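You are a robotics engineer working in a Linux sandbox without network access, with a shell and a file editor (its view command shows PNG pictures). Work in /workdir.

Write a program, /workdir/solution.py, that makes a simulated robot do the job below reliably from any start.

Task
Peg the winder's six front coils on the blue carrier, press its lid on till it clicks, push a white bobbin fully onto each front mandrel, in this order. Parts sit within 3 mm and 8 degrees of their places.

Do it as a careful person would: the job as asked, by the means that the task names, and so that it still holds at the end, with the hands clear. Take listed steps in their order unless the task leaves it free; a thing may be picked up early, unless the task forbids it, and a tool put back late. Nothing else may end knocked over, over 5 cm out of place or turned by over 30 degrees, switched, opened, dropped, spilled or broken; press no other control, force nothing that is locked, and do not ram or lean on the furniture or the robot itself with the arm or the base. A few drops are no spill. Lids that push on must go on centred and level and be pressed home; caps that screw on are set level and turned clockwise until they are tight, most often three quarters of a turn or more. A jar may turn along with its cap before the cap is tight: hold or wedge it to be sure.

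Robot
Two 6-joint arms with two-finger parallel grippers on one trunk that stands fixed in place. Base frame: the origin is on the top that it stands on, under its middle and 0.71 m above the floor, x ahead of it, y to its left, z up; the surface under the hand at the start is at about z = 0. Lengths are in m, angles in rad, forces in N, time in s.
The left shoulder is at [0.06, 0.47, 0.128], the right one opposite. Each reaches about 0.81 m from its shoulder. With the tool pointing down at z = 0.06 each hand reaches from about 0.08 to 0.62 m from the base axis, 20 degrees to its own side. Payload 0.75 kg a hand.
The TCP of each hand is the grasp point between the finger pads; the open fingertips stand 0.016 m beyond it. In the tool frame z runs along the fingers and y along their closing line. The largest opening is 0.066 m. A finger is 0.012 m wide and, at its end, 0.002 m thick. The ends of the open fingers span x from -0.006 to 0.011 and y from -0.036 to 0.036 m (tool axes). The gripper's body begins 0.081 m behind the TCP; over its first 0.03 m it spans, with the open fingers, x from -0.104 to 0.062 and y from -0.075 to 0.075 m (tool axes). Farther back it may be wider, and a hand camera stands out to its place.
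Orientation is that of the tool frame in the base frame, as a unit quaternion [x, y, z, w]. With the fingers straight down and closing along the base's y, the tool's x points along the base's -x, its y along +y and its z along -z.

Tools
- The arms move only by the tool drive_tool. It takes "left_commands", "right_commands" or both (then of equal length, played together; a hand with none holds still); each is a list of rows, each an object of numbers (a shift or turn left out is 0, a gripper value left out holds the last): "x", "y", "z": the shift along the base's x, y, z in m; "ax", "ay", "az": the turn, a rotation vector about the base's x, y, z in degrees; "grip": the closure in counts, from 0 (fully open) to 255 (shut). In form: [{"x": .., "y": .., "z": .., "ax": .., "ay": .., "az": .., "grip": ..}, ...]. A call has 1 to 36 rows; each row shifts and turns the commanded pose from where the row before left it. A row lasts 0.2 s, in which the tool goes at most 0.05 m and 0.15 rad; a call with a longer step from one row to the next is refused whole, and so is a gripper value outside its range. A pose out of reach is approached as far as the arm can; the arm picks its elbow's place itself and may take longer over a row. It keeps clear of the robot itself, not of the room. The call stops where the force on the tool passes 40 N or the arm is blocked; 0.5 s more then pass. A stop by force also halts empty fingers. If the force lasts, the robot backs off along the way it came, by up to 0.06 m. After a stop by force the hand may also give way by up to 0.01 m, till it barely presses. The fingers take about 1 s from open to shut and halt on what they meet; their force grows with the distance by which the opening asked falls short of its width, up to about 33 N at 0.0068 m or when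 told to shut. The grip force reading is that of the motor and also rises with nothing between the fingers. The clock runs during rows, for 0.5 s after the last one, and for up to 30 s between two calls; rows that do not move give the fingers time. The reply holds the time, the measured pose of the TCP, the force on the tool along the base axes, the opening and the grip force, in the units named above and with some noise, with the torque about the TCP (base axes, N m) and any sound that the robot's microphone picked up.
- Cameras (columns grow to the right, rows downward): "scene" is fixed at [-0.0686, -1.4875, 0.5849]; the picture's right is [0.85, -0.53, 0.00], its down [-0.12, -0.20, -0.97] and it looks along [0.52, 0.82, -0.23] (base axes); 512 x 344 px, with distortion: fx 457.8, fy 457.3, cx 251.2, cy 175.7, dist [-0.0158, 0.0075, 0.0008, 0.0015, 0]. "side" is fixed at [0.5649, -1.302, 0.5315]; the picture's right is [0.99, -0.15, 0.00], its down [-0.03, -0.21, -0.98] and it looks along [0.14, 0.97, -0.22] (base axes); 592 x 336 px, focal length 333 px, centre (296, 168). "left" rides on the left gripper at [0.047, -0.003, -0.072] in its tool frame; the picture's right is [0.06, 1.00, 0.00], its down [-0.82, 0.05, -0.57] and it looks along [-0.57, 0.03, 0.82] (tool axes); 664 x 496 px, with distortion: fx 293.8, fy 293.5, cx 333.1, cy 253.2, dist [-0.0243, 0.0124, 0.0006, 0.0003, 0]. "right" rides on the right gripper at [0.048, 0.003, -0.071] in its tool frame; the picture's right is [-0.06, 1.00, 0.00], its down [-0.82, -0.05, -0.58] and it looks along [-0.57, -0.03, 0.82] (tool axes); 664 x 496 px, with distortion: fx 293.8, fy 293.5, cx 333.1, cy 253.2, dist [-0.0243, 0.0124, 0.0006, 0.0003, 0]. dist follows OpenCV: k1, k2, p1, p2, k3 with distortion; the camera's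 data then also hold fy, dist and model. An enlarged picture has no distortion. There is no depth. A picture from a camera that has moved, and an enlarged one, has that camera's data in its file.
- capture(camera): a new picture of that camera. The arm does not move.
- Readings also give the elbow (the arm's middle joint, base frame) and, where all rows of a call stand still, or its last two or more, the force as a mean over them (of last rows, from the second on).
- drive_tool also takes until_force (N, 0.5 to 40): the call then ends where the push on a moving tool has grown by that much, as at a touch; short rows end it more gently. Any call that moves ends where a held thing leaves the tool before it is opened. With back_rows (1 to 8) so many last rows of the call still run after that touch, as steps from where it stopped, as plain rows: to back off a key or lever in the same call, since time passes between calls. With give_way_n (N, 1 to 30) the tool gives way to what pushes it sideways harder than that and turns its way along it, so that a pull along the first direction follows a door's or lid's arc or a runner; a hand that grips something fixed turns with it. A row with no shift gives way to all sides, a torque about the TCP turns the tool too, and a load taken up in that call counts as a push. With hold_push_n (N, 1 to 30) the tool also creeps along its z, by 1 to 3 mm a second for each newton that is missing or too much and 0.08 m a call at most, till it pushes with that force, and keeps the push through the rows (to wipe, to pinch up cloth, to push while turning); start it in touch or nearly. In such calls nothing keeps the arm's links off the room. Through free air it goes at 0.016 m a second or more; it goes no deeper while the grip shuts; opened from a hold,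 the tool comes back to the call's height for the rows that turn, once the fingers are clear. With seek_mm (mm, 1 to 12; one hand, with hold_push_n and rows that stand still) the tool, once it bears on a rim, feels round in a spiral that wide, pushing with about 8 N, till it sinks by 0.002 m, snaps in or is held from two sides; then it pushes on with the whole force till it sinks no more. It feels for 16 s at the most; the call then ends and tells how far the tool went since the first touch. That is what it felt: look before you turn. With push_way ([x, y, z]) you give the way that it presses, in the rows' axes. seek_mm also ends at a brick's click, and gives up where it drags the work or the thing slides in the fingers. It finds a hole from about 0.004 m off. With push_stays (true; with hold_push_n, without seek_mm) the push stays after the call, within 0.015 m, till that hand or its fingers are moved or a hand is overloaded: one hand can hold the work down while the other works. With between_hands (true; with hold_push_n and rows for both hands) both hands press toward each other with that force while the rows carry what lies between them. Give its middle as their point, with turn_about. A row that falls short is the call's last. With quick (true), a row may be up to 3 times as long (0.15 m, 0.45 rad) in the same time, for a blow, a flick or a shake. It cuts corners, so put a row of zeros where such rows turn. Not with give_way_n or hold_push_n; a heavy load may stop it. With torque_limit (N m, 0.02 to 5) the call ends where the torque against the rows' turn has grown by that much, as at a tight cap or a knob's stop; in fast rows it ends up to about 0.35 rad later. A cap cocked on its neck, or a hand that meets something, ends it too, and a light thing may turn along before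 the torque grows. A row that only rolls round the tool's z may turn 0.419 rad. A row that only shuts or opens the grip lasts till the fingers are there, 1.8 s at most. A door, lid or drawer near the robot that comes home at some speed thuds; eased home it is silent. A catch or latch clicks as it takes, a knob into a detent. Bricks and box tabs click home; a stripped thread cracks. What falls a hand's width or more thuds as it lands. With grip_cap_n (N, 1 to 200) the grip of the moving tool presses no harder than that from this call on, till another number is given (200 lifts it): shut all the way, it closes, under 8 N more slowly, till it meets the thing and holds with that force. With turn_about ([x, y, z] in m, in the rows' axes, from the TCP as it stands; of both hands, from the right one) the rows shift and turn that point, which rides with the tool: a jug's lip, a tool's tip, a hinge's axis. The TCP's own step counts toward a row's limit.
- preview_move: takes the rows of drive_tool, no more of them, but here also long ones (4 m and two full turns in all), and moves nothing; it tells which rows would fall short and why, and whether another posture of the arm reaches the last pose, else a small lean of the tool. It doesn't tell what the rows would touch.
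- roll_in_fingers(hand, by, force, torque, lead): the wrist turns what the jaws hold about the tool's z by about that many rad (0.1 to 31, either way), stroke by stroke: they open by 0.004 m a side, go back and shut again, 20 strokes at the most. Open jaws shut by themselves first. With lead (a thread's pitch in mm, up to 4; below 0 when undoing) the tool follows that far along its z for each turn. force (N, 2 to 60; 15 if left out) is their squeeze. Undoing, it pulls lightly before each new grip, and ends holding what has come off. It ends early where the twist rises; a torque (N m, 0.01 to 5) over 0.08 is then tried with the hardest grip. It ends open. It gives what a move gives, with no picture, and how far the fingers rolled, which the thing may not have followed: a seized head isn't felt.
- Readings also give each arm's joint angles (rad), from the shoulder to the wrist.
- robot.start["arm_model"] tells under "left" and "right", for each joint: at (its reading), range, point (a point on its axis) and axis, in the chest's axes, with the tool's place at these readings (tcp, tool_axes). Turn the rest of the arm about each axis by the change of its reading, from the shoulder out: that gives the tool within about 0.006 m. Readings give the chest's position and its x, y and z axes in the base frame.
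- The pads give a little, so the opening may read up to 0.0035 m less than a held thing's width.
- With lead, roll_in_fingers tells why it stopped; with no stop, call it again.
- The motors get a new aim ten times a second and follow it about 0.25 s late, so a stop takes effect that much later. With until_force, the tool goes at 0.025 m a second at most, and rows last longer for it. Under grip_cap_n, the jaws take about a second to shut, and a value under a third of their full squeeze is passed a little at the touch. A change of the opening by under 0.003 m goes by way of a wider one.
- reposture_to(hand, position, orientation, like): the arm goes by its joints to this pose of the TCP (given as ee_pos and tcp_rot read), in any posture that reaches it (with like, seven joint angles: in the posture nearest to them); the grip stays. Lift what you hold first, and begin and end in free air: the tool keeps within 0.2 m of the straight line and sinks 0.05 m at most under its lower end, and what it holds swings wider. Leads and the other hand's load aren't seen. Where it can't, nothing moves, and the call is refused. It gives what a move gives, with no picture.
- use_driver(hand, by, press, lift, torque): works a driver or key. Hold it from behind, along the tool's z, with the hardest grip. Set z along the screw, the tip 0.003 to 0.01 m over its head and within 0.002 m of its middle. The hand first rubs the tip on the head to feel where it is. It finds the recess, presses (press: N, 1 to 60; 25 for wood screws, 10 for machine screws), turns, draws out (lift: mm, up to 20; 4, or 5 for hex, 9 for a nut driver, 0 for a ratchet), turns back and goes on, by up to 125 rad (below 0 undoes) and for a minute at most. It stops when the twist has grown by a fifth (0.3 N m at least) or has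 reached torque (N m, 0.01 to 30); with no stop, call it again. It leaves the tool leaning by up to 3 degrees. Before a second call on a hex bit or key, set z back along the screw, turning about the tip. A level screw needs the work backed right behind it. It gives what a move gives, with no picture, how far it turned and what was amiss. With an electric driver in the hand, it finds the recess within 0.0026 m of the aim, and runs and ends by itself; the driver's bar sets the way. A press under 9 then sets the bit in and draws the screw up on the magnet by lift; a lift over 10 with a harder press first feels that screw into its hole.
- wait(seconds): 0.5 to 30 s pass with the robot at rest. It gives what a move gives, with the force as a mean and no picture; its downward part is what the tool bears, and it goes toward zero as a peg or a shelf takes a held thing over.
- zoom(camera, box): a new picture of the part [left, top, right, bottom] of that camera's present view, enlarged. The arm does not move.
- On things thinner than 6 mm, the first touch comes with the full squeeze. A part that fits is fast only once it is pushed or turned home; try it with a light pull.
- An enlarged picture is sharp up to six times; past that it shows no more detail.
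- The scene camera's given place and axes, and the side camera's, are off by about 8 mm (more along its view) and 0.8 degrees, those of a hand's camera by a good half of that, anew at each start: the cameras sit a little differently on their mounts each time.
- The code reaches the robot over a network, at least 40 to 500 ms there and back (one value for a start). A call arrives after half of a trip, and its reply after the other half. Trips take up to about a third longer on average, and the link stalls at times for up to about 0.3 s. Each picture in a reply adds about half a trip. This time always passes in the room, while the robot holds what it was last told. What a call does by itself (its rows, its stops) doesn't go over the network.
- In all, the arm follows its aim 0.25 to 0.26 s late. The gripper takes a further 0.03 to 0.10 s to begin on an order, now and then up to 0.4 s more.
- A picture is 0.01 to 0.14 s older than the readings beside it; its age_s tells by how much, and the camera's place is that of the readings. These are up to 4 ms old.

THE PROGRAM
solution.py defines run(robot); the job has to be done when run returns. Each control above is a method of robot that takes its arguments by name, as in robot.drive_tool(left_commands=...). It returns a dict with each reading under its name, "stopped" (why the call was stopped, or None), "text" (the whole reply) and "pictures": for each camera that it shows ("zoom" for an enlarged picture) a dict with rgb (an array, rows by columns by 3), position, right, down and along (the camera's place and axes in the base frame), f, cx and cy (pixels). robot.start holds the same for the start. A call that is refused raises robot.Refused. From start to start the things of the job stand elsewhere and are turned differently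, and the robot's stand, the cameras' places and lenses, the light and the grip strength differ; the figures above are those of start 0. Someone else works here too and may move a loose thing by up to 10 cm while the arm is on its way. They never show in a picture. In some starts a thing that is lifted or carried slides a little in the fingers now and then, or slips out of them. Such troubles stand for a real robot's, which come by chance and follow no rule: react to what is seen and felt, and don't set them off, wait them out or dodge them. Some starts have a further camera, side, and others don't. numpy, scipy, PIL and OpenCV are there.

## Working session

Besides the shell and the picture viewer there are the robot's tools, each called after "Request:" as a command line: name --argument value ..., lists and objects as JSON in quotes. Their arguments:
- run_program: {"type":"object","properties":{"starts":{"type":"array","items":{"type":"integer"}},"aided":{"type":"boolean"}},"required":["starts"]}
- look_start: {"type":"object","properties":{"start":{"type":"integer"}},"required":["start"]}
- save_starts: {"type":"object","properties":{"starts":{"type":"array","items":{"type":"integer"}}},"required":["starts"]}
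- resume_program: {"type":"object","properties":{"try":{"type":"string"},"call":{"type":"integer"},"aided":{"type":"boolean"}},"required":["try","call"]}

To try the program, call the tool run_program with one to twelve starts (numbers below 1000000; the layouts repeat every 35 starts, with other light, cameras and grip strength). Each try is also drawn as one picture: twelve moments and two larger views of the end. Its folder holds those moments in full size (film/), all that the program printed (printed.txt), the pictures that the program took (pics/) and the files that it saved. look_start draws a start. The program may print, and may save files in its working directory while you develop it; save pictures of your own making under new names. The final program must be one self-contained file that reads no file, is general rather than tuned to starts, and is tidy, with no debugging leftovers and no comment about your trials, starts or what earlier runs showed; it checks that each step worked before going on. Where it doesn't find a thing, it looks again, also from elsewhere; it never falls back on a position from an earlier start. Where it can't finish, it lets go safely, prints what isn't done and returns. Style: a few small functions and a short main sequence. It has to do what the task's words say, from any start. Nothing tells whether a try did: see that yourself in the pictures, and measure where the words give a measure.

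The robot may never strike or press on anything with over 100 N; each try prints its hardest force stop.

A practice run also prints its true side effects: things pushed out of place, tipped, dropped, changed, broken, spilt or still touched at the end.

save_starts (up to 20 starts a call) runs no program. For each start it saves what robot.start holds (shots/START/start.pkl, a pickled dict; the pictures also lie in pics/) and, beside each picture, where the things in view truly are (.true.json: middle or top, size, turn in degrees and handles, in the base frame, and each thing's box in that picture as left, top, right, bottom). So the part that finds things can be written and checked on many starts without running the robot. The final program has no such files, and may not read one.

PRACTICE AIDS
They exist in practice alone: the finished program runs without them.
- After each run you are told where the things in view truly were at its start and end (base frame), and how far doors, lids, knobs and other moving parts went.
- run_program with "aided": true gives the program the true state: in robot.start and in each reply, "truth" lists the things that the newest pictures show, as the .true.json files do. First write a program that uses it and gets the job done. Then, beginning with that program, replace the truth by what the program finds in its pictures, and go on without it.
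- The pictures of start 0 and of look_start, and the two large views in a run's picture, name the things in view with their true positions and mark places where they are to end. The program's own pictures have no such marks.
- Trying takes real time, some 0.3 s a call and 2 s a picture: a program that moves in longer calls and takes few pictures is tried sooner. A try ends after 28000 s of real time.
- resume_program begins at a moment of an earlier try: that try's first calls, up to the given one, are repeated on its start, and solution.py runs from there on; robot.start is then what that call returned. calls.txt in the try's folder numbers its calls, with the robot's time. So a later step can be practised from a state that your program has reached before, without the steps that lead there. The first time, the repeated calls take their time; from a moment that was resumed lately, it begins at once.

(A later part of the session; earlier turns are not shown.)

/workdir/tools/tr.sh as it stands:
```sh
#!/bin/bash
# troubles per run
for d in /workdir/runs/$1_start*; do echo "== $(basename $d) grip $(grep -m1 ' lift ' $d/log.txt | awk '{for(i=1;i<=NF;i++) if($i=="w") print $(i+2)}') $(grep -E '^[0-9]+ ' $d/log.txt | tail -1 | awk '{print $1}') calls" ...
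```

```bash
cd /workdir; tools/tr.sh 042 200 12; for s in 61 59 66 69 72; do grep -B2 -A12 "> draw_lid" runs/042_start$s/log.txt | grep -v "hover\|approach r"| head -13 | sed 's/^ *//' | cut -c1-130; echo; done
```

```text
== 042_start57 grip 33.0 79 calls
== 042_start59 grip 33.2 73 calls
== 042_start61 grip 24.2 95 calls
== 042_start66 grip 32.5 106 calls
== 042_start69 grip 31.5 99 calls
== 042_start72 grip 33.3 75 calls
sightings [(402, -56)]
look v008 lid sh 0.82 [17.4 -5.  -6.2 -0.5  1.6 -0.1] at [385.6 -62.   53.2]
> draw_lid r call 49
50 draw_lid r t 84.3 [301.5 -61.   79.8] F [-1.  -5.   1.2] w 57.9 0.1  
look v009 lid sh 0.94 [ 2.5  1.7  0.3  0.1  1.6 -0.5] at [383.1 -60.3  52.9]
approach 1 calls, miss [ 0.8  0.6 -0.   0.1  0.  -0.2]
53 draw_lid r t 92.0 [371.  -57.3  50.3] F [-5.5 -6.6  3.3] w 57.4 0.1  
54 draw_lid r t 93.7 [371.  -55.7  50.4] F [-5.2 -4.   2.1] w 43.2 23.6  
55 draw_lid r t 96.9 [286.7 -59.9  52.4] F [ 0.   3.6 -2.4] w 43.2 23.7  
56 draw_lid r t 98.2 [286.6 -61.5  52.8] F [ 1.8  3.5 -2.1] w 58.0 0.1  
57 draw_lid r t 100.5 [244.3 -59.8  69.7] F [-0.6  3.9 -2.2] w 58.0 0.1  
> find r lid call 57
sightings [(306, -69)]

look v009 lid sh 0.93 [-2.7 -1.1  4.5  0.6 -2.6  1.2] at [375.7 -93.1  42.5]
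tray 0.350
> draw_lid r call 28
29 draw_lid r t 52.4 [286.5 -92.6  62. ] F [ 1.1 -0.3  1.3] w 57.8 0.0  
look v010 lid sh 0.94 [ -8.1  -2.7 -13.2  -0.5   0.1   2. ] at [378.8 -94.9  51.8]
approach 2 calls, miss [-0.9 -0.8  0.7  0.1 -0.1 -0.1]
33 draw_lid r t 61.6 [369.6 -93.4  50.6] F [-1.9 -3.6  1.8] w 57.8 0.0  
34 draw_lid r t 63.2 [370.6 -92.   50.9] F [-1.5 -2.8  2. ] w 43.2 33.1  
35 draw_lid r t 66.3 [281.5 -94.8  51.8] F [ 0.7  2.4 -2.9] w 43.2 32.5  
36 draw_lid r t 67.8 [281.3 -95.6  51.8] F [ 0.6 -0.2  0.6] w 58.2 0.1  
37 draw_lid r t 69.9 [240.7 -91.7  69.3] F [ 0.4 -0.3 -2.7] w 58.2 0.0  
> find r lid call 37

look v012 lid sh 0.28 [11.6 -9.8  8.   0.3 -2.7  1. ] at [213.9 -36.7  39. ]
look v013 lid sh 0.72 [ 7.5 26.1 -8.5  3.1 -0.5  1. ] at [ 321.5 -110.    55.5]
> draw_lid r call 56
57 draw_lid r t 82.4 [ 236.3 -102.2   78.6] F [ 0.6 -3.1  0.8] w 58.0 0.0  
look v014 lid sh 0.74 [ 4.6 -1.4  4.4 -2.1 -2.   6.8] at [ 322.8 -114.6   51.1]
approach 3 calls, miss [ 0.7 -0.6  0.4  0.  -0.1 -0.3]
62 draw_lid r t 93.9 [ 305.4 -109.    48.4] F [-6.2 -4.9  0.9] w 57.6 0.1  
63 draw_lid r t 95.5 [ 307.3 -104.8   48.2] F [-3.8  2.1 -0.7] w 12.7 32.7  
64 draw_lid r t 98.6 [ 225.  -113.2   50.6] F [-0.2 -2.5  1.1] w 12.7 32.9  
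65 draw_lid r t 100.2 [ 224.8 -113.    50.4] F [-0.5 -0.8  0.5] w 57.5 0.0  
66 draw_lid r t 102.4 [ 183.  -110.1   67.5] F [ 0.3 -0.7 -2.3] w 57.5 0.0  
> find r lid call 66

sightings [(318, -100)]
look v011 lid sh 0.73 [-7.5 14.6  7.1  1.  -0.4 -0.4] at [ 334.6 -102.6   39.9]
> draw_lid r call 53
54 draw_lid r t 69.7 [ 254.6 -129.1   69.7] F [-0.4  1.5  0.9] w 58.0 0.0  
look v012 lid sh 0.80 [  1.7   1.5 -10.7   0.3   0.1  -2.9] at [ 335.6 -100.4   50.6]
approach 1 calls, miss [ 0.1 -0.1 -1.2 -0.5 -0.  -0.2]
57 draw_lid r t 76.7 [316.6 -97.9  47.9] F [-10.5  -5.8   2.9] w 57.8 0.0  
58 draw_lid r t 78.1 [ 325.  -100.6   48.6] F [-3.7 -3.   1.4] w 12.9 32.5  
59 draw_lid r t 81.1 [ 238.5 -102.8   50.9] F [ 0.4  2.9 -3.9] w 12.9 31.4  
60 draw_lid r t 82.5 [ 238.3 -103.8   51. ] F [-0.5  1.4 -2.2] w 57.9 0.1  
61 draw_lid r t 84.5 [ 199.  -115.1   67.9] F [ 0.4  3.6 -1.8] w 57.9 0.0  
> find r lid call 61
sightings [(235, -91)]

look v011 lid sh 0.86 [-1.3 -1.3  1.4 -1.5 -3.3  0.2] at [370.4 -99.2  45.6]
tray 0.346
> draw_lid r call 31
32 draw_lid r t 56.7 [285.7 -72.   63.6] F [ 0.  -3.4  1.4] w 58.0 0.0  
look v012 lid sh 0.88 [ 3.3  1.5 -3.3  2.9 -0.4  2.7] at [361.2 -96.2  42.9]
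approach 2 calls, miss [ 0.4  0.5 -0.1 -0.2 -0.   0.1]
36 draw_lid r t 66.2 [352.2 -91.2  44.4] F [-1.6 -1.8  5.4] w 58.0 0.1  
37 draw_lid r t 67.8 [354.  -92.3  44.2] F [-0.9 -2.7  7. ] w 44.6 32.4  
38 draw_lid r t 71.0 [266.5 -93.   44.2] F [ 1.8  3.6 -1.1] w 44.7 33.3  
39 draw_lid r t 72.2 [264.9 -93.   44.7] F [ 0.7  2.8 -1.1] w 58.6 0.0  
40 draw_lid r t 74.3 [225.4 -75.2  61.8] F [ 0.7 -1.3 -0.4] w 58.6 0.1  
> find r lid call 40
```

```bash
cd /workdir && cat tools/lg.sh && tools/lg.sh 042_start57 1 80 200
```

```text
#!/bin/bash
awk -v a=$2 -v b=$3 '{ if ($1 ~ /^[0-9]+$/) n=$1; if (n>=a && n<=b) print }' /workdir/runs/$1/log.txt | sed 's/^ *//' | cut -c1-${4:-130}
1 rest r t 2.5 [ 231.4 -371.2  317.5] F [-0.1  1.2 -1.6] w 66.2 0.1  
> find_stations l call 1
2 face l t 7.6 [296.6 100.1 233.2] F [-0.5  0.3  0.7] w 45.2 0.1  
find_fingers -> 1.0000
look v001 coil sh 0.98 [-8.4 20.3 23.   0.5 -0.6  3.3] at [438.  120.3 235.4]
5 find_stations l t 10.2 [349.2 122.1 258.5] F [ 0.7 -4.3  0.2] w 45.2 0.2  
look v002 coil sh 0.94 [ 1.  -1.  -0.8 -0.9 -0.1 -0.1] at [437.1 120.7 231.9]
look v003 coil sh 0.43 [-16.3  16.3   4.3  -1.   -1.    2.6] at [441.4 235.9 248.1]
8 rest l t 15.9 [237.  373.1 323.3] F [ 0.6 -0.5  0.6] w 45.2 0.1  
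> find_stations r call 8
9 face r t 19.0 [ 295.8 -370.3  237.7] F [-0.1  0.8  1.4] w 45.0 0.0  
find_fingers -> 1.0000
look v004 coil sh 0.92 [-24.2  17.3  26.5  -2.8  -4.   -2.5] at [ 441.5 -352.7  251.2]
12 find_stations r t 21.6 [ 350.  -359.6  266.2] F [-1.3 -1.7 -1. ] w 45.0 0.0  
look v005 coil sh 0.91 [ 6.   1.9 -3.7  0.   1.4 -1.4] at [ 439.4 -357.8  236.7]
look v006 coil sh 0.03 [ -4.5  23.4 -15.1   0.   -0.1   1.6] at [ 424.9 -433.8  243.1]
> find r lid call 14
15 hover r t 26.3 [253.7 -92.4 168.5] F [-2.3 -3.2 -1.8] w 45.0 0.0  
sightings [(249, -68)]
look v007 lid sh 0.86 [ 0.3 -1.3  8.1  0.5  3.4 -0.2] at [249.3 -70.2  38.9]
tray 0.370
18  r t 29.9 [211.  -72.1  95.5] F [0.1 0.3 1. ] w 20.0 0.1  
19 approach r t 32.2 [214.9 -68.6  57.1] F [ 0.5 -0.2 14.1] w 20.0 0.0  
20 approach r t 34.1 [213.4 -65.3  57. ] F [ 0.9 -1.3 21.7] w 20.0 0.7  
21 approach r t 36.0 [212.6 -67.9  57.2] F [-0.1 -0.7 28.5] w 20.0 0.1  
22 approach r t 37.8 [212.4 -66.   57.4] F [ 0.7 -4.6 36.7] w 20.2 0.2  
23 approach r t 39.7 [212.  -67.2  57.2] F [ 0.4 -0.1  2.3] w 19.9 0.0 stopped in row 6 (right hand): the force on the tool passed its limit at 40 N (the reading 
24 approach r t 41.6 [214.5 -68.3  57.2] F [-0.3 -1.2 11.4] w 19.9 0.1  
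approach 6 calls, miss [-11.4   2.5  -3.3  -0.5  -1.    0.5]
25  r t 43.0 [214.6 -66.7  57. ] F [0.2 0.6 3.2] w 19.9 0.0 stopped in row 3 (right hand): the force on the tool changed by as much as was asked; the  
## SHOVE lid to 0.3800000000000004
26  r t 51.4 [349.3 -59.9  56.8] F [-7.3 -4.3  7.5] w 19.1 2.4  
27  r t 53.1 [327.2 -66.7  67.8] F [ 1.2  4.2 -2. ] w 20.0 0.1  
28  r t 55.3 [278.  -64.7 118.3] F [-0.3 -0.2 -2.3] w 20.0 0.1  
> park_lid r call 28
> take r lid call 28
> find r lid call 28
29 hover r t 57.8 [253.9 -89.  165.2] F [-2.9 -4.  -0.9] w 20.0 0.1  
sightings [(374, -82)]
look v008 lid sh 0.78 [ 1.3  0.9 -6.6 -0.7 -3.8 -1.1] at [375.5 -80.5  53.6]
tray 0.358
32 hover r t 60.2 [274.7 -79.2 165.8] F [1.5 4.3 1. ] w 20.0 0.0  
sightings [(381, -74)]
look v009 lid sh 0.79 [  3.   -6.  -10.1  -3.3  -3.8  -2.4] at [375.1 -73.2  57.1]
tray 0.354
> draw_lid r call 34
35 draw_lid r t 63.7 [288.4 -99.4  75.6] F [0.2 0.6 1.1] w 57.8 0.1  
look v010 lid sh 0.84 [20.4 -1.2 -3.5  2.5  3.7 -1. ] at [359.3 -50.4  53.8]
37 approach r t 66.7 [317.8 -62.2  63.3] F [-0.4 -2.   1.2] w 57.8 0.0  
38 approach r t 68.6 [318.4 -65.5  62.1] F [-0.8 -3.4  2.1] w 57.8 0.1  
approach 2 calls, miss [ 0.6 -0.6 -0.4 -0.2 -0.1  0. ]
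39 draw_lid r t 73.1 [351.2 -52.2  53.7] F [-0.9 -2.7  4. ] w 57.8 0.0  
40 draw_lid r t 74.6 [352.1 -51.9  53.5] F [-1.3 -0.7  3.4] w 13.3 33.2  
41 draw_lid r t 77.7 [264.2 -54.7  55.4] F [ 1.6  2.8 -1.1] w 13.1 32.5  
42 draw_lid r t 79.1 [262.2 -54.9  55.6] F [-0.1  0.9 -0.6] w 58.3 0.1  
43 draw_lid r t 81.2 [221.9 -68.8  69.1] F [ 0.5  2.  -2.5] w 58.4 0.0  
> find r lid call 43
44 hover r t 84.5 [280.4 -66.1 160.8] F [-2.7 -4.1 -1.6] w 58.4 0.1  
sightings [(282, -65)]
look v011 lid sh 0.91 [-2.8  0.2 11.3  0.8 -2.7 -0.4] at [283.7 -68.4  35.7]
tray 0.360
> pick_up r lid call 46
lean 0
> grab r lid call 48
49 grab r t 89.7 [283.5 -59.7 101.9] F [0.7 1.1 0.4] w 53.7 0.0  
50 grab r t 90.5 [282.2 -58.7  81. ] F [0.4 0.  1.4] w 53.7 0.0  
look v012 lid sh 0.93 [ 2.1  3.8 -6.6  0.6  0.5 -1.1] at [280.9 -66.   42.3]
52 approach r t 92.9 [279.3 -60.7  63.3] F [0.4 0.6 1.4] w 53.7 0.0  
53 approach r t 94.7 [278.9 -61.7  62.8] F [0.5 0.1 1.3] w 53.7 0.0  
approach 2 calls, miss [ 0.  -0.2  0.1  0.4 -0.3  0.1]
54 grab r t 96.6 [278.8 -61.7  47.6] F [-0.5  0.8  1.4] w 53.7 0.0  
55 grab r t 98.2 [278.7 -61.7  46.9] F [1.5 0.3 4.8] w 43.3 32.8  
56 lift r t 99.7 [279.  -60.5  65. ] F [ 0.4  1.1 -3.2] w 43.3 33.0  
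57 lift r t 101.2 [279.3 -58.2 124.5] F [-0.5  0.5 -2.3] w 43.3 32.8  
look v013 lid sh 0.89 [ 0.2 -0.2 -0.7  0.3 -0.9 -0.3] at [280.9 -63.5 120.8]
load [  0.2  -0.3 -11.7   0.   -0.6  -0.3]
> put_down r call 58
59 put_down r t 106.4 [ 101.1 -196.1   82.6] F [0.2 0.7 0.4] w 43.3 33.2  
60 put_down r t 107.7 [ 101.1 -195.9   77. ] F [ 0.5  0.3 -0.1] w 43.3 32.9  
61 put_down r t 110.7 [ 101.2 -196.8   58.6] F [-0.5  0.   1.3] w 43.3 32.7 stopped in row 12 (right hand): the force on the tool changed by as much as was asked; the 
62 let_go r t 111.8 [ 101.5 -198.2   58.9] F [ 0.7 -0.8  0.3] w 52.9 0.1  
63 let_go r t 113.5 [  99.9 -195.6   92.1] F [ 1.   0.3 -3. ] w 52.9 0.0  
64 rest r t 117.0 [ 236.1 -365.7  317.3] F [-1.1  0.3 -1.9] w 52.9 0.1  
> draw_carrier l call 64
> find l carrier call 64
65 hover l t 120.0 [255.1  82.2 164.8] F [-2.   3.2 -1.5] w 45.2 0.0  
sightings [(295, 109)]
look v014 carrier sh 0.70 [-1.8 -1.4  2.7 -1.1  0.3 -0.1] at [296.9 107.5  27.3]
tray 0.356
lean 0
> grab l carrier call 69
70 grab l t 123.2 [276.   61.1  89.4] F [-2.4  4.  -0.6] w 15.9 0.1  
71 grab l t 124.1 [276.2  61.6  68.5] F [-0.4 -1.1  0.3] w 15.9 0.0  
look v015 carrier sh 0.86 [ 2.   0.6 -2.3  0.8 -1.7  0.3] at [295.4 105.8  29.3]
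73 approach l t 127.6 [272.8  64.   46.5] F [ 0.3 -0.6  1.7] w 15.9 0.1  
approach 1 calls, miss [-0.1  0.8 -0.1 -0.  -0.1  0.2]
74 grab l t 129.4 [273.3  64.7  30. ] F [0.9 0.3 1.7] w 15.9 0.1  
75 grab l t 130.5 [273.3  65.1  29.5] F [-1.8  1.4  2.7] w 6.6 32.6  
76 draw_carrier l t 134.8 [182.4 -38.5  29.2] F [-0.8  6.1 -0.6] w 6.6 33.0  
77 let_go l t 135.8 [182.8 -39.3  30.6] F [-0.9  6.7  0. ] w 16.9 0.1  
78 let_go l t 137.5 [182.2 -41.5  66.8] F [ 0.2  0.1 -1.5] w 16.9 0.1  
79 rest l t 142.0 [237.1 367.7 332.2] F [ 0.7 -1.2  0.9] w 16.9 0.1  
```

```bash
cd /workdir && wc -l src/* && cat src/job.py
```

```text
      0 src/__pycache__
    229 src/geo.py
    258 src/hand.py
    504 src/job.py
     91 src/models.py
   1082 totalwc: src/__pycache__: Is a directory
```

```bash
cd /workdir && cat src/job.py
```

```text
from hand import *


# ---------------------------------------------------------------- the bench

PITCH, ROW_HEIGHT = 0.1, 0.227
TRAY_AHEAD, TRAY_LOW, TRAY_TOP = 0.0885, 0.072, 0.087
WORK_SPOT, LID_SPOT, SWAP_SPOT = np.array([(0.2, 0.005), (0.1, -0.2), (0.14, -0.075)])
LOWEST, LOW, HIGH = 0.09, 0.15, 0.24
SPINS = (-6, -3, 0, 3, 6)


def place(T):
    return T[:2, 3]


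def apart(a, b):
    return np.linalg.norm(np.subtract(a, b))


def moved(T, way):
    return pose(way) @ T


def rest(hand):
    """Take the hand back to its own side, out of the other one's way."""
    hand.lean = np.eye(3)
    if hand.side * hand.pose[1, 3] < 0.33 or hand.pose[2, 3] < 0.26:
        y = hand.side * max(hand.side * hand.pose[1, 3], 0.05)
        hand.travel(pose([0.22, y, 0.22], tool(30)), pose([0.24, 0.37 * hand.side, 0.3], tool(30)))


def hover(hand, spot, height=LOW):
    """Point the hand at a spot on the table, from between the trunk and the winder and within the arm's reach."""
    if spot[0] > hand.front - TRAY_AHEAD + 0.01:
        height = LOWEST
    y = hand.side * max(hand.side * spot[1], 0.65 * (height - 0.2))
    x = np.clip(spot[0], 0.1 if 0.15 < abs(y) < 0.25 else 0.14, hand.front - 0.16)
    hand.lean = np.eye(3)
    hand.travel(pose([x, y, height], tool(np.arctan2(spot[0] - x, height) / DEG)))
    hand.guess_lean()


def face(hand, station, back=0.06, up=0.0, grip=None):
    """Bring the hand level in front of a station."""
    target = shifted(station, x=-up, z=-back)
    ways = [] if hand.pose[0, 2] > 0.9 else [pose([station[0, 3] - 0.13, target[1, 3], 0.22], tool(45))]
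    hand.travel(*ways, target, grip=grip)


# ---------------------------------------------------------------- finding things

def find_stations(hand, count):
    """The poses of so many front coils, from the hand's own end of the row inward."""
    for y, up in product((0.1, 0.05, 0.15) if hand.side > 0 else (-0.37, -0.32, -0.27), (0, -0.035, 0.035)):
        guess = pose([0.415, y, ROW_HEIGHT + up], AHEAD)
        face(hand, guess, back=0.105, up=0.01, grip=0.045)
        with suppress(Trouble):
            if hand.find_fingers() < 0.8:
                continue
            coil = hand.look(COIL, guess, 0.06, SPINS, least=0.7)
            break
    else:
        raise Trouble("the winder's coils were not found")
    for _ in range(6):
        coil = hand.home_in(COIL, hand.level(coil, AHEAD), lambda T: shifted(T, x=-0.022, z=-0.075), SPINS)
        try:
            coil = hand.look(COIL, shifted(coil, y=hand.side * PITCH), 0.015, (-3, 0, 3), least=0.6)
        except Trouble:
            break
    hand.front, hand.tray = coil[0, 3], coil[0, 3] - TRAY_AHEAD
    row = [shifted(coil, y=-hand.side * PITCH * k) for k in range(count)]
    return [SimpleNamespace(pose=T, hand=hand, lean=hand.lean, pulled=False, filled=False) for T in row[::hand.side]]


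def top_view(hand, view, height):
    """The picture's colours on a level grid at that height, and the grid's x and y."""
    grid = np.stack(np.meshgrid(np.arange(-0.06, 0.46, 0.002), np.arange(-0.58, 0.22, 0.002), [height], indexing="ij"), -1)
    pixels = view.pixels(apply(inv(hand.camera), grid[:, :, 0])).astype(np.float32)
    return np.moveaxis(cv2.remap(view.rgb, pixels, None, cv2.INTER_LINEAR), 2, 0).astype(float), grid[:, :, 0, :2]


def tray_edge(hand, view):
    """How far ahead the winder's tray begins to overhang the table."""
    colours, grid = top_view(hand, view, TRAY_TOP)
    tray = grid[green(*colours), 0]
    return np.percentile(tray, 1) if len(tray) > 100 else hand.tray


def sightings(hand, view, kind):
    """Rough poses of the patches on the table that have the kind's colour and size. Pegged coils don't count."""
    mask = 1
    for level in kind.levels:
        colours, grid = top_view(hand, view, level)
        mask = mask * cv2.morphologyEx(kind.colour(*colours).astype(np.uint8), cv2.MORPH_CLOSE, np.ones((4, 4)))
    if kind.shape is PART:
        mask[cv2.blur(blue(*colours) * 1.0, (27, 27)) > 0.04] = 0
    count, labels = cv2.connectedComponents(mask)
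    found = []
    for label in range(1, count):
        middle, size, angle = cv2.minAreaRect(grid[labels == label].astype(np.float32) / MM)
        ratio = np.sort(size) * MM / kind.outline
        if ((ratio > 0.55) & (ratio < 1.5)).all():
            yaw = (angle + 90 * (size[0] > size[1]) + 90) % 180 - 90
            found.append(pose(np.r_[np.array(middle) * MM, kind.height], tool(0, yaw)))
    return found


def handy(hand, thing):
    """The same thing, turned by half a turn if that suits the hand's wrist better."""
    return thing if thing[:3, 1] @ tool(0, -20 * hand.side)[:, 1] > 0 else spun(thing, np.pi)


def is_dark(hand, view, part):
    """Whether a part's flange is darker than what lies round it."""
    spots = apply(inv(hand.camera) @ part, np.array([rect(8.5, 4, 0), rect(20, 20, 0)]) * MM)
    tones = cv2.remap(view.tone, view.pixels(spots).astype(np.float32), None, cv2.INTER_LINEAR)
    return np.median(tones[0]) < np.median(tones[1])


def pick_out(hand, kind, near):
    """The pose of the thing of that kind, in the present view, that is nearest to a spot; or None."""
    view, spins = hand.view(), range(0, 180, 10) if kind.shape is PART else SPINS
    for guess in sorted(sightings(hand, view, kind), key=lambda T: apart(place(T), near))[:6]:
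        with suppress(Trouble):
            thing = hand.look(kind, guess, 0.015, spins)
            if kind is not COIL or is_dark(hand, view, thing):
                if hand.camera[2, 3] > LOW:
                    thing = hand.level(thing)
                    hand.tray = tray_edge(hand, view)
                return thing


def find(hand, kind, near, bias=(0, 0)):
    """Look for a thing near a spot, then round about and under the tray. Of several, take the one toward the bias."""
    lookouts = [(near, LOW)] + [((x, near[1] + y), HIGH) for y in (0, 0.12, -0.12) for x in (0.16, 0.3, 0.04)]
    lookouts += [((hand.tray + 0.04, near[1] + y), LOWEST) for y in (0, 0.06, -0.06)]
    for spot, height in lookouts:
        hover(hand, spot, height)
        thing = pick_out(hand, kind, np.add(near, bias))
        if thing is not None and (height > LOW or apart(place(thing), spot) > 0.07):
            hover(hand, place(thing) + (spot - place(thing)) / 4)
            thing = pick_out(hand, kind, place(thing))
        if thing is not None:
            return thing
    raise Trouble(f"the {kind.name} was not found")


# ---------------------------------------------------------------- taking and leaving things

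def lean_for(hand, kind, spot):
    """The least tilt about its closing line at which the hand reaches a spot without touching the tray.

    Tilted toward the tray, the hand grips a bobbin higher, so that the gripper's body stays above the tray."""
    back = np.arange(0, 0.1, 0.002)
    edges = np.vstack([np.c_[i * (0.0048 + 0.35 * back), j * (kind.width / 2 + 0.0073 + 0.39 * back), -back]
                       for i in (1, -1) for j in (1, -1)])
    lean = lambda tilt: shifted(tipped(-tilt), z=-0.006 * (tilt < 0 and kind is BOBBIN))
    target = lambda tilt: shifted(spot, z=kind.depth) @ lean(tilt)

    def room(tilt):
        x, _, z = apply(target(tilt), edges).T
        return (hand.tray - x[(z > TRAY_LOW - 0.02) & (z < TRAY_TOP + 0.005)].max(initial=0)) / MM

    for tilt in sorted((-25, -20, -15, *range(-10, 61, 10)), key=lambda tilt: abs(tilt) + 5 * max(8 - room(tilt), 0)):
        lowest, highest = shifted(target(tilt), x=0.006, z=0.004), shifted(target(tilt), z=-0.055)
        if room(tilt) > 0 and hand.reaches(lowest) and hand.reaches(highest):
            return lean(tilt)
    raise Trouble(f"the {kind.name} lies out of reach")


def grab(hand, kind, thing, hold=np.eye(4), lean=np.eye(4)):
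    """Close the fingers on a thing that has just been seen, at the given place of it. Returns the thing's pose."""
    before = lambda T, back: shifted(shifted(T @ hold, z=kind.depth) @ lean, z=-kind.depth - back)
    hand.travel(before(thing, 0.05), grip=kind.width + 0.009)
    thing = hand.home_in(kind, thing, lambda T: before(T, 0.03))
    target = before(thing, -kind.depth)
    axis = target[:3, 2]
    hand.approach(before(thing, 0.005), axis, within=MM)
    hand.push(axis * ((target - hand.pose)[:3, 3] @ axis), stride=0.003, until_force=15)
    if np.linalg.norm(gap(hand.pose, target)[:3]) > 0.005:
        raise Trouble(f"the fingers did not get round the {kind.name}")
    if kind is COIL:
        thing = hand.look(kind, thing, 0.005)
    hand.grip(0)
    if abs(hand.width - (kind.width - 0.002)) > 0.004:
        raise Trouble(f"the fingers missed the {kind.name}")
    hand.holds, hand.load = kind, inv(hand.pose) @ thing
    return thing


def let_go(hand):
    """Open the fingers and draw them back."""
    hand.grip(hand.holds.width + 0.009)
    hand.holds = None
    hand.push(-hand.pose[:3, 2] * 0.035, stride=0.007)


def lift(hand):
    """Raise the held thing from the table, drawing it out from under the tray."""
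    hand.travel(moved(hand.pose, EZ * 0.018), stride=0.006)
    out = moved(hand.pose, EX * min(hand.tray - (0.08 if hand.holds is LID else 0.005) - hand.pose[0, 3], 0))
    hand.travel(out, shifted(out, z=-0.06))


def put_down(hand, spot):
    """Stand the held thing on the table."""
    there = pose(np.r_[spot, hand.holds.height + 0.02], DOWN) @ inv(hand.load)
    hand.travel(moved(there, EZ * 0.06), there)
    hand.push(-EZ * 0.005)
    hand.push(-EZ * 0.045, until_force=5)
    let_go(hand)


def regard_load(hand):
    """See how the thing sits in the fingers; it may have tipped between them."""
    view, fits = hand.view(hand.held[:3, 3], hand.holds.span + 0.012), []
    for tilts in (0, 0), (0, 8), (0, -8), (12, 0), (-12, 0), (24, 0), (-24, 0):
        fits.append(hand.locate(view, hand.holds.shape, hand.pose @ tipped(*tilts) @ hand.load, 0.008, (-4, 0, 4)))
        if fits[-1][1] > 0.8:
            break
    seen, share = max(fits, key=lambda fit: fit[1])
    if share < 0.6:
        raise Trouble(f"the {hand.holds.name} sits badly in the fingers")
    hand.load = inv(hand.pose) @ seen


def pick_up(hand, kind, thing):
    thing = handy(hand, thing)
    grab(hand, kind, thing, lean=lean_for(hand, kind, thing))
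    lift(hand)


def draw_lid(hand, lid):
    """Slide the lid out from under the tray by its handle, with the hand nearly level."""
    axes = tool(70, np.clip((np.arctan2(-lid[0, 1], lid[1, 1]) / DEG + 45) % 90 - 45, -20, 20))
    before = lambda T, back: shifted(pose(T[:3, 3] - EZ * 0.008, axes), z=-back)
    hand.travel(before(lid, 0.075), grip=0.058)
    lid = hand.look(LID, lid, 0.02, SPINS, least=0.6)
    hand.approach(before(lid, 0.03), axes[:, 2], within=1.5 * MM)
    hand.push(axes[:, 2] * 0.036, until_force=10)
    hand.grip(0)
    hand.push(-EX * 0.09, stride=0.008)
    hand.grip(0.058)
    hand.push(-axes[:, 2] * 0.045, stride=0.007)


def take(hand, kind, near, bias=(0, 0)):
    """Find a thing on the table and pick it up, unless the hand has it already."""
    if not hand.holds:
        thing = find(hand, kind, near, bias)
        if kind is LID and thing[0, 3] > hand.tray - 0.012:
            draw_lid(hand, thing)
            thing = find(hand, kind, place(thing) - (0.09, 0))
        pick_up(hand, kind, thing)
    regard_load(hand)


def attempt(step, hand, *args):
    """Do a step with that hand. After a mishap, draw the hand back and begin the step anew."""
    for tries_left in range(5, -1, -1):
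        try:
            rest(hand.other)
            return step(hand, *args)
        except Trouble:
            if hand.holds:
                hand.grip(0)
            if not hand.holds or hand.width < hand.holds.width - 0.009:
                hand.holds = None
                hand.grip(max(min(hand.width + 0.009, 0.053), 0.035))
            hand.push(-hand.pose[:3, 2] * 0.04, stride=0.007)
            if not tries_left:
                raise


# ---------------------------------------------------------------- the carrier and its lid

def seats(carrier):
    return [shifted(carrier, x * MM, y * MM) for x, y in PEGS]


def park_lid(hand, bench):
    """Clear the lid from the middle of the table."""
    take(hand, LID, bench.lid)
    put_down(hand, LID_SPOT)
    bench.lid = LID_SPOT


def find_carrier(hand, bench):
    carrier = find(hand, CARRIERS[bench.pegged], bench.carrier)
    bench.carrier = place(carrier)
    return carrier


def draw_carrier(hand, bench):
    """Slide the carrier, by a peg or a pegged coil, to where both hands reach it, and set it straight."""
    carrier, kind = find_carrier(hand, bench), CARRIERS[bench.pegged]
    number = np.argmin([apart(place(T), (0.18, 0.02 * hand.side)) for T in seats(carrier)])
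    hold = seats(carrier)[number]
    if number < bench.pegged:
        kind = kind._replace(width=COIL.width)
    else:
        hold = max((spun(shifted(hold, z=0.004), k * np.pi / 2) for k in range(4)), key=lambda T: T[1, 1])
    carrier = grab(hand, kind, carrier, inv(carrier) @ hold, lean_for(hand, kind, hold))
    try:
        hand.travel(pose(np.r_[WORK_SPOT, carrier[2, 3] + 0.002], DOWN) @ inv(hand.load), stride=0.008)
    finally:
        bench.carrier = place(hand.held)
        let_go(hand)


def reach_carrier(hand, bench, spot_of):
    """The carrier's pose. A free hand draws it back first if the spot of it is too near to anything else."""
    carrier = find_carrier(hand, bench)
    x, y = spot_of(carrier)
    if not (0.14 < x < hand.tray - 0.04 and -0.13 + 0.06 * hand.side < y < 0.068):
        attempt(draw_carrier, hand.other if hand.holds else hand, bench)
        rest(hand.other)
        carrier = find_carrier(hand, bench)
    return carrier


def find_lid(hand, bench, carrier):
    """The lid's pose, on the table or, should it have fallen there, on the carrier."""
    try:
        return find(hand, LID, bench.lid)
    except Trouble:
        hover(hand, place(carrier))
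        return hand.look(LID, shifted(carrier, z=-0.018), 0.06, range(-42, 43, 6), least=0.8)


def close_lid(hand, bench):
    """Press the lid on till it clicks, and slide the closed carrier out of the way."""
    if hand.holds:
        park_lid(hand, bench)
    carrier = handy(hand, reach_carrier(hand, bench, place))
    over = lambda height: shifted(carrier, z=-0.022 - height) @ inv(hand.load)
    pick_up(hand, LID, find_lid(hand, bench, carrier))
    regard_load(hand)
    hand.travel(moved(hand.pose, EZ * 0.03), over(0.08))
    for height, radius in (0.06, 0.02), (0.015, 0.005):
        hand.travel(over(height))
        regard_load(hand)
        carrier = hand.level(hand.look(CARRIERS[6], carrier, radius, SPINS))
    hand.approach(over(0.008), -EZ)
    hand.heard = ""
    hand.push(-EZ * 0.006)
    hand.slide(-EZ, 0.02, force=-EZ * 8, most=26)
    if "snap" not in hand.heard:
        raise Trouble("the lid did not click")
    hand.push(EY * (0.055 - carrier[1, 3]), stride=0.008)
    let_go(hand)


# ---------------------------------------------------------------- coils and bobbins

def part_on(hand, station):
    """The pose of the coil or bobbin on a station's mandrel, or None."""
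    hand.lean = station.lean
    face(hand, station.pose, grip=0.045)
    with suppress(Trouble):
        return hand.look(COIL, shifted(station.pose, z=-0.004), 0.02, SPINS, least=0.68)


def pull_coil(hand, station, coil):
    """Draw a coil off its mandrel, bearing down so that the turret stays put."""
    coil = grab(hand, COIL, coil)
    if not station.pulled:
        station.pose, station.lean, station.pulled = coil, hand.lean, True
    if hand.slide(-EX, 0.024, force=np.array([-13, 0, -4]), most=28) < 0.024:
        let_go(hand)
        raise Trouble("a coil did not come off")
    face(hand, station.pose)


def peg_coil(hand, bench):
    """Put the held coil on the next peg. The hand looks from a little beyond it, where the coil doesn't hide it."""
    seat = lambda carrier: seats(carrier)[bench.pegged]
    over = lambda height, beyond=0.0: shifted(seat(carrier), x=-beyond, z=-height) @ inv(hand.load)
    carrier = reach_carrier(hand, bench, lambda T: place(seat(T)))
    hand.travel(over(0.06, 0.012), over(0.034, 0.012))
    regard_load(hand)
    carrier = hand.level(hand.look(CARRIERS[bench.pegged], carrier, 0.01, (-3, 0, 3)))
    hand.enter(seat(carrier), 0.015, 0.021)
    if gap(seat(carrier), hand.held)[2] < -0.003:
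        raise Trouble("a coil did not go onto its peg")
    let_go(hand)
    hand.look(COIL, seat(carrier), 0.004)
    bench.pegged += 1


def move_coil(hand, bench, station):
    if not hand.holds:
        spot = place(hand.pose)
        coil = part_on(hand, station)
        if coil is None and station.pulled:
            take(hand, COIL, spot)
        else:
            pull_coil(hand, station, station.pose if coil is None else coil)
    peg_coil(hand, bench)


def take_bobbin(hand, bench, farther=False):
    """Take the bobbin that waits at the swap spot, or else one of the nearer or farther ones from their plate."""
    if bench.waiting:
        take(hand, BOBBIN, SWAP_SPOT)
    else:
        take(hand, BOBBIN, bench.bobbins, bias=(0.3 if farther else -0.3, 0))
    bench.waiting = False


def stand_bobbin(hand, bench):
    """Stand a bobbin where both hands reach it."""
    take_bobbin(hand, bench, farther=True)
    hand.travel(pose([0.2, hand.pose[1, 3], 0.12], DOWN))
    put_down(hand, SWAP_SPOT)
    bench.waiting = True


def mount_bobbin(hand, station):
    """Push the held bobbin onto a station's mandrel."""
    before = lambda back, up: shifted(station.pose, x=-up, z=-back) @ inv(hand.load)
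    hand.lean = station.lean
    face(hand, station.pose, back=0.065, up=0.02)
    regard_load(hand)
    hand.travel(before(0.032, 0.021))
    seen, eye = shifted(hand.look(MANDREL, station.pose, 0.008), z=0.01)[:3, 3], hand.camera[:3, 3]
    middle = shifted(station.pose, z=0.01)[:3, 3]
    station.pose = moved(station.pose, (eye + (seen - eye) * (middle - eye)[0] / (seen - eye)[0] - middle) / 3)
    hand.enter(moved(station.pose, EZ * MM), 0.017, 0.004)
    hand.slide(EX, 0.005 - gap(station.pose, hand.held)[2], force=EX * 12, most=24)
    if gap(station.pose, hand.held)[2] < -0.009:
        raise Trouble("a bobbin did not go onto its mandrel")
    let_go(hand)


def press_bobbin(hand, bobbin):
    """Push a bobbin the rest of its way with the fingertips."""
    hand.grip(0.012)
    hand.approach(shifted(bobbin, z=-0.005), EX, within=1.5 * MM)
    hand.push(EX * 0.005)
    hand.slide(EX, 0.02, force=EX * 12, most=24)
    hand.push(-EX * 0.03, stride=0.007)


def fit_bobbin(hand, bench, station):
    if not station.filled:
        if hand.side > 0 and not hand.holds:
            attempt(stand_bobbin, hand.other, bench)
            rest(hand.other)
        take_bobbin(hand, bench)
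        if hand.load[2, 2] < np.cos(6 * DEG):
            stand_bobbin(hand, bench)
            take_bobbin(hand, bench)
        mount_bobbin(hand, station)
    for allowed in 0.0006, 0.001, 0.0015, 0.002, 0.004:
        bobbin = part_on(hand, station)
        station.filled = bobbin is not None
        if not station.filled:
            raise Trouble("a bobbin did not stay on its mandrel")
        if gap(station.pose, bobbin)[2] > -allowed:
            return
        press_bobbin(hand, bobbin)
    raise Trouble("a bobbin did not go fully onto its mandrel")


# ---------------------------------------------------------------- the job

def work(left, right, todo):
    """Do the job, and strike each part off the list once it is done."""
    stations = attempt(find_stations, left, 2) + attempt(find_stations, right, 4)
    bench = SimpleNamespace(lid=(0.25, -0.09), carrier=(0.25, 0.08), bobbins=(right.front - 0.17, -0.38),
                            pegged=0, waiting=False)
    attempt(park_lid, right, bench)
    attempt(draw_carrier, left, bench)
    for station in stations:
        attempt(move_coil, station.hand, bench, station)
    todo.pop(0)
    attempt(close_lid, right, bench)
    todo.pop(0)
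    for station in stations:
        attempt(fit_bobbin, station.hand, bench, station)
    todo.pop(0)


def clear_hand(hand):
    """Stand on the table whatever the hand still holds, and take the hand away."""
    rest(hand.other)
    if hand.holds:
        put_down(hand, LID_SPOT if hand.holds is LID else SWAP_SPOT)
    rest(hand)


def run(robot):
    left, right = Hand(robot, "left"), Hand(robot, "right")
    left.other, right.other = right, left
    todo = ["pegging all six coils", "pressing the lid on", "mounting all six bobbins"]
    try:
        work(left, right, todo)
    except (Trouble, robot.Refused) as trouble:
        print(f"Stopped, as {trouble}. Not done: {', '.join(todo)}.")
    for hand in right, left:
        with suppress(Trouble, robot.Refused):
            clear_hand(hand)
```

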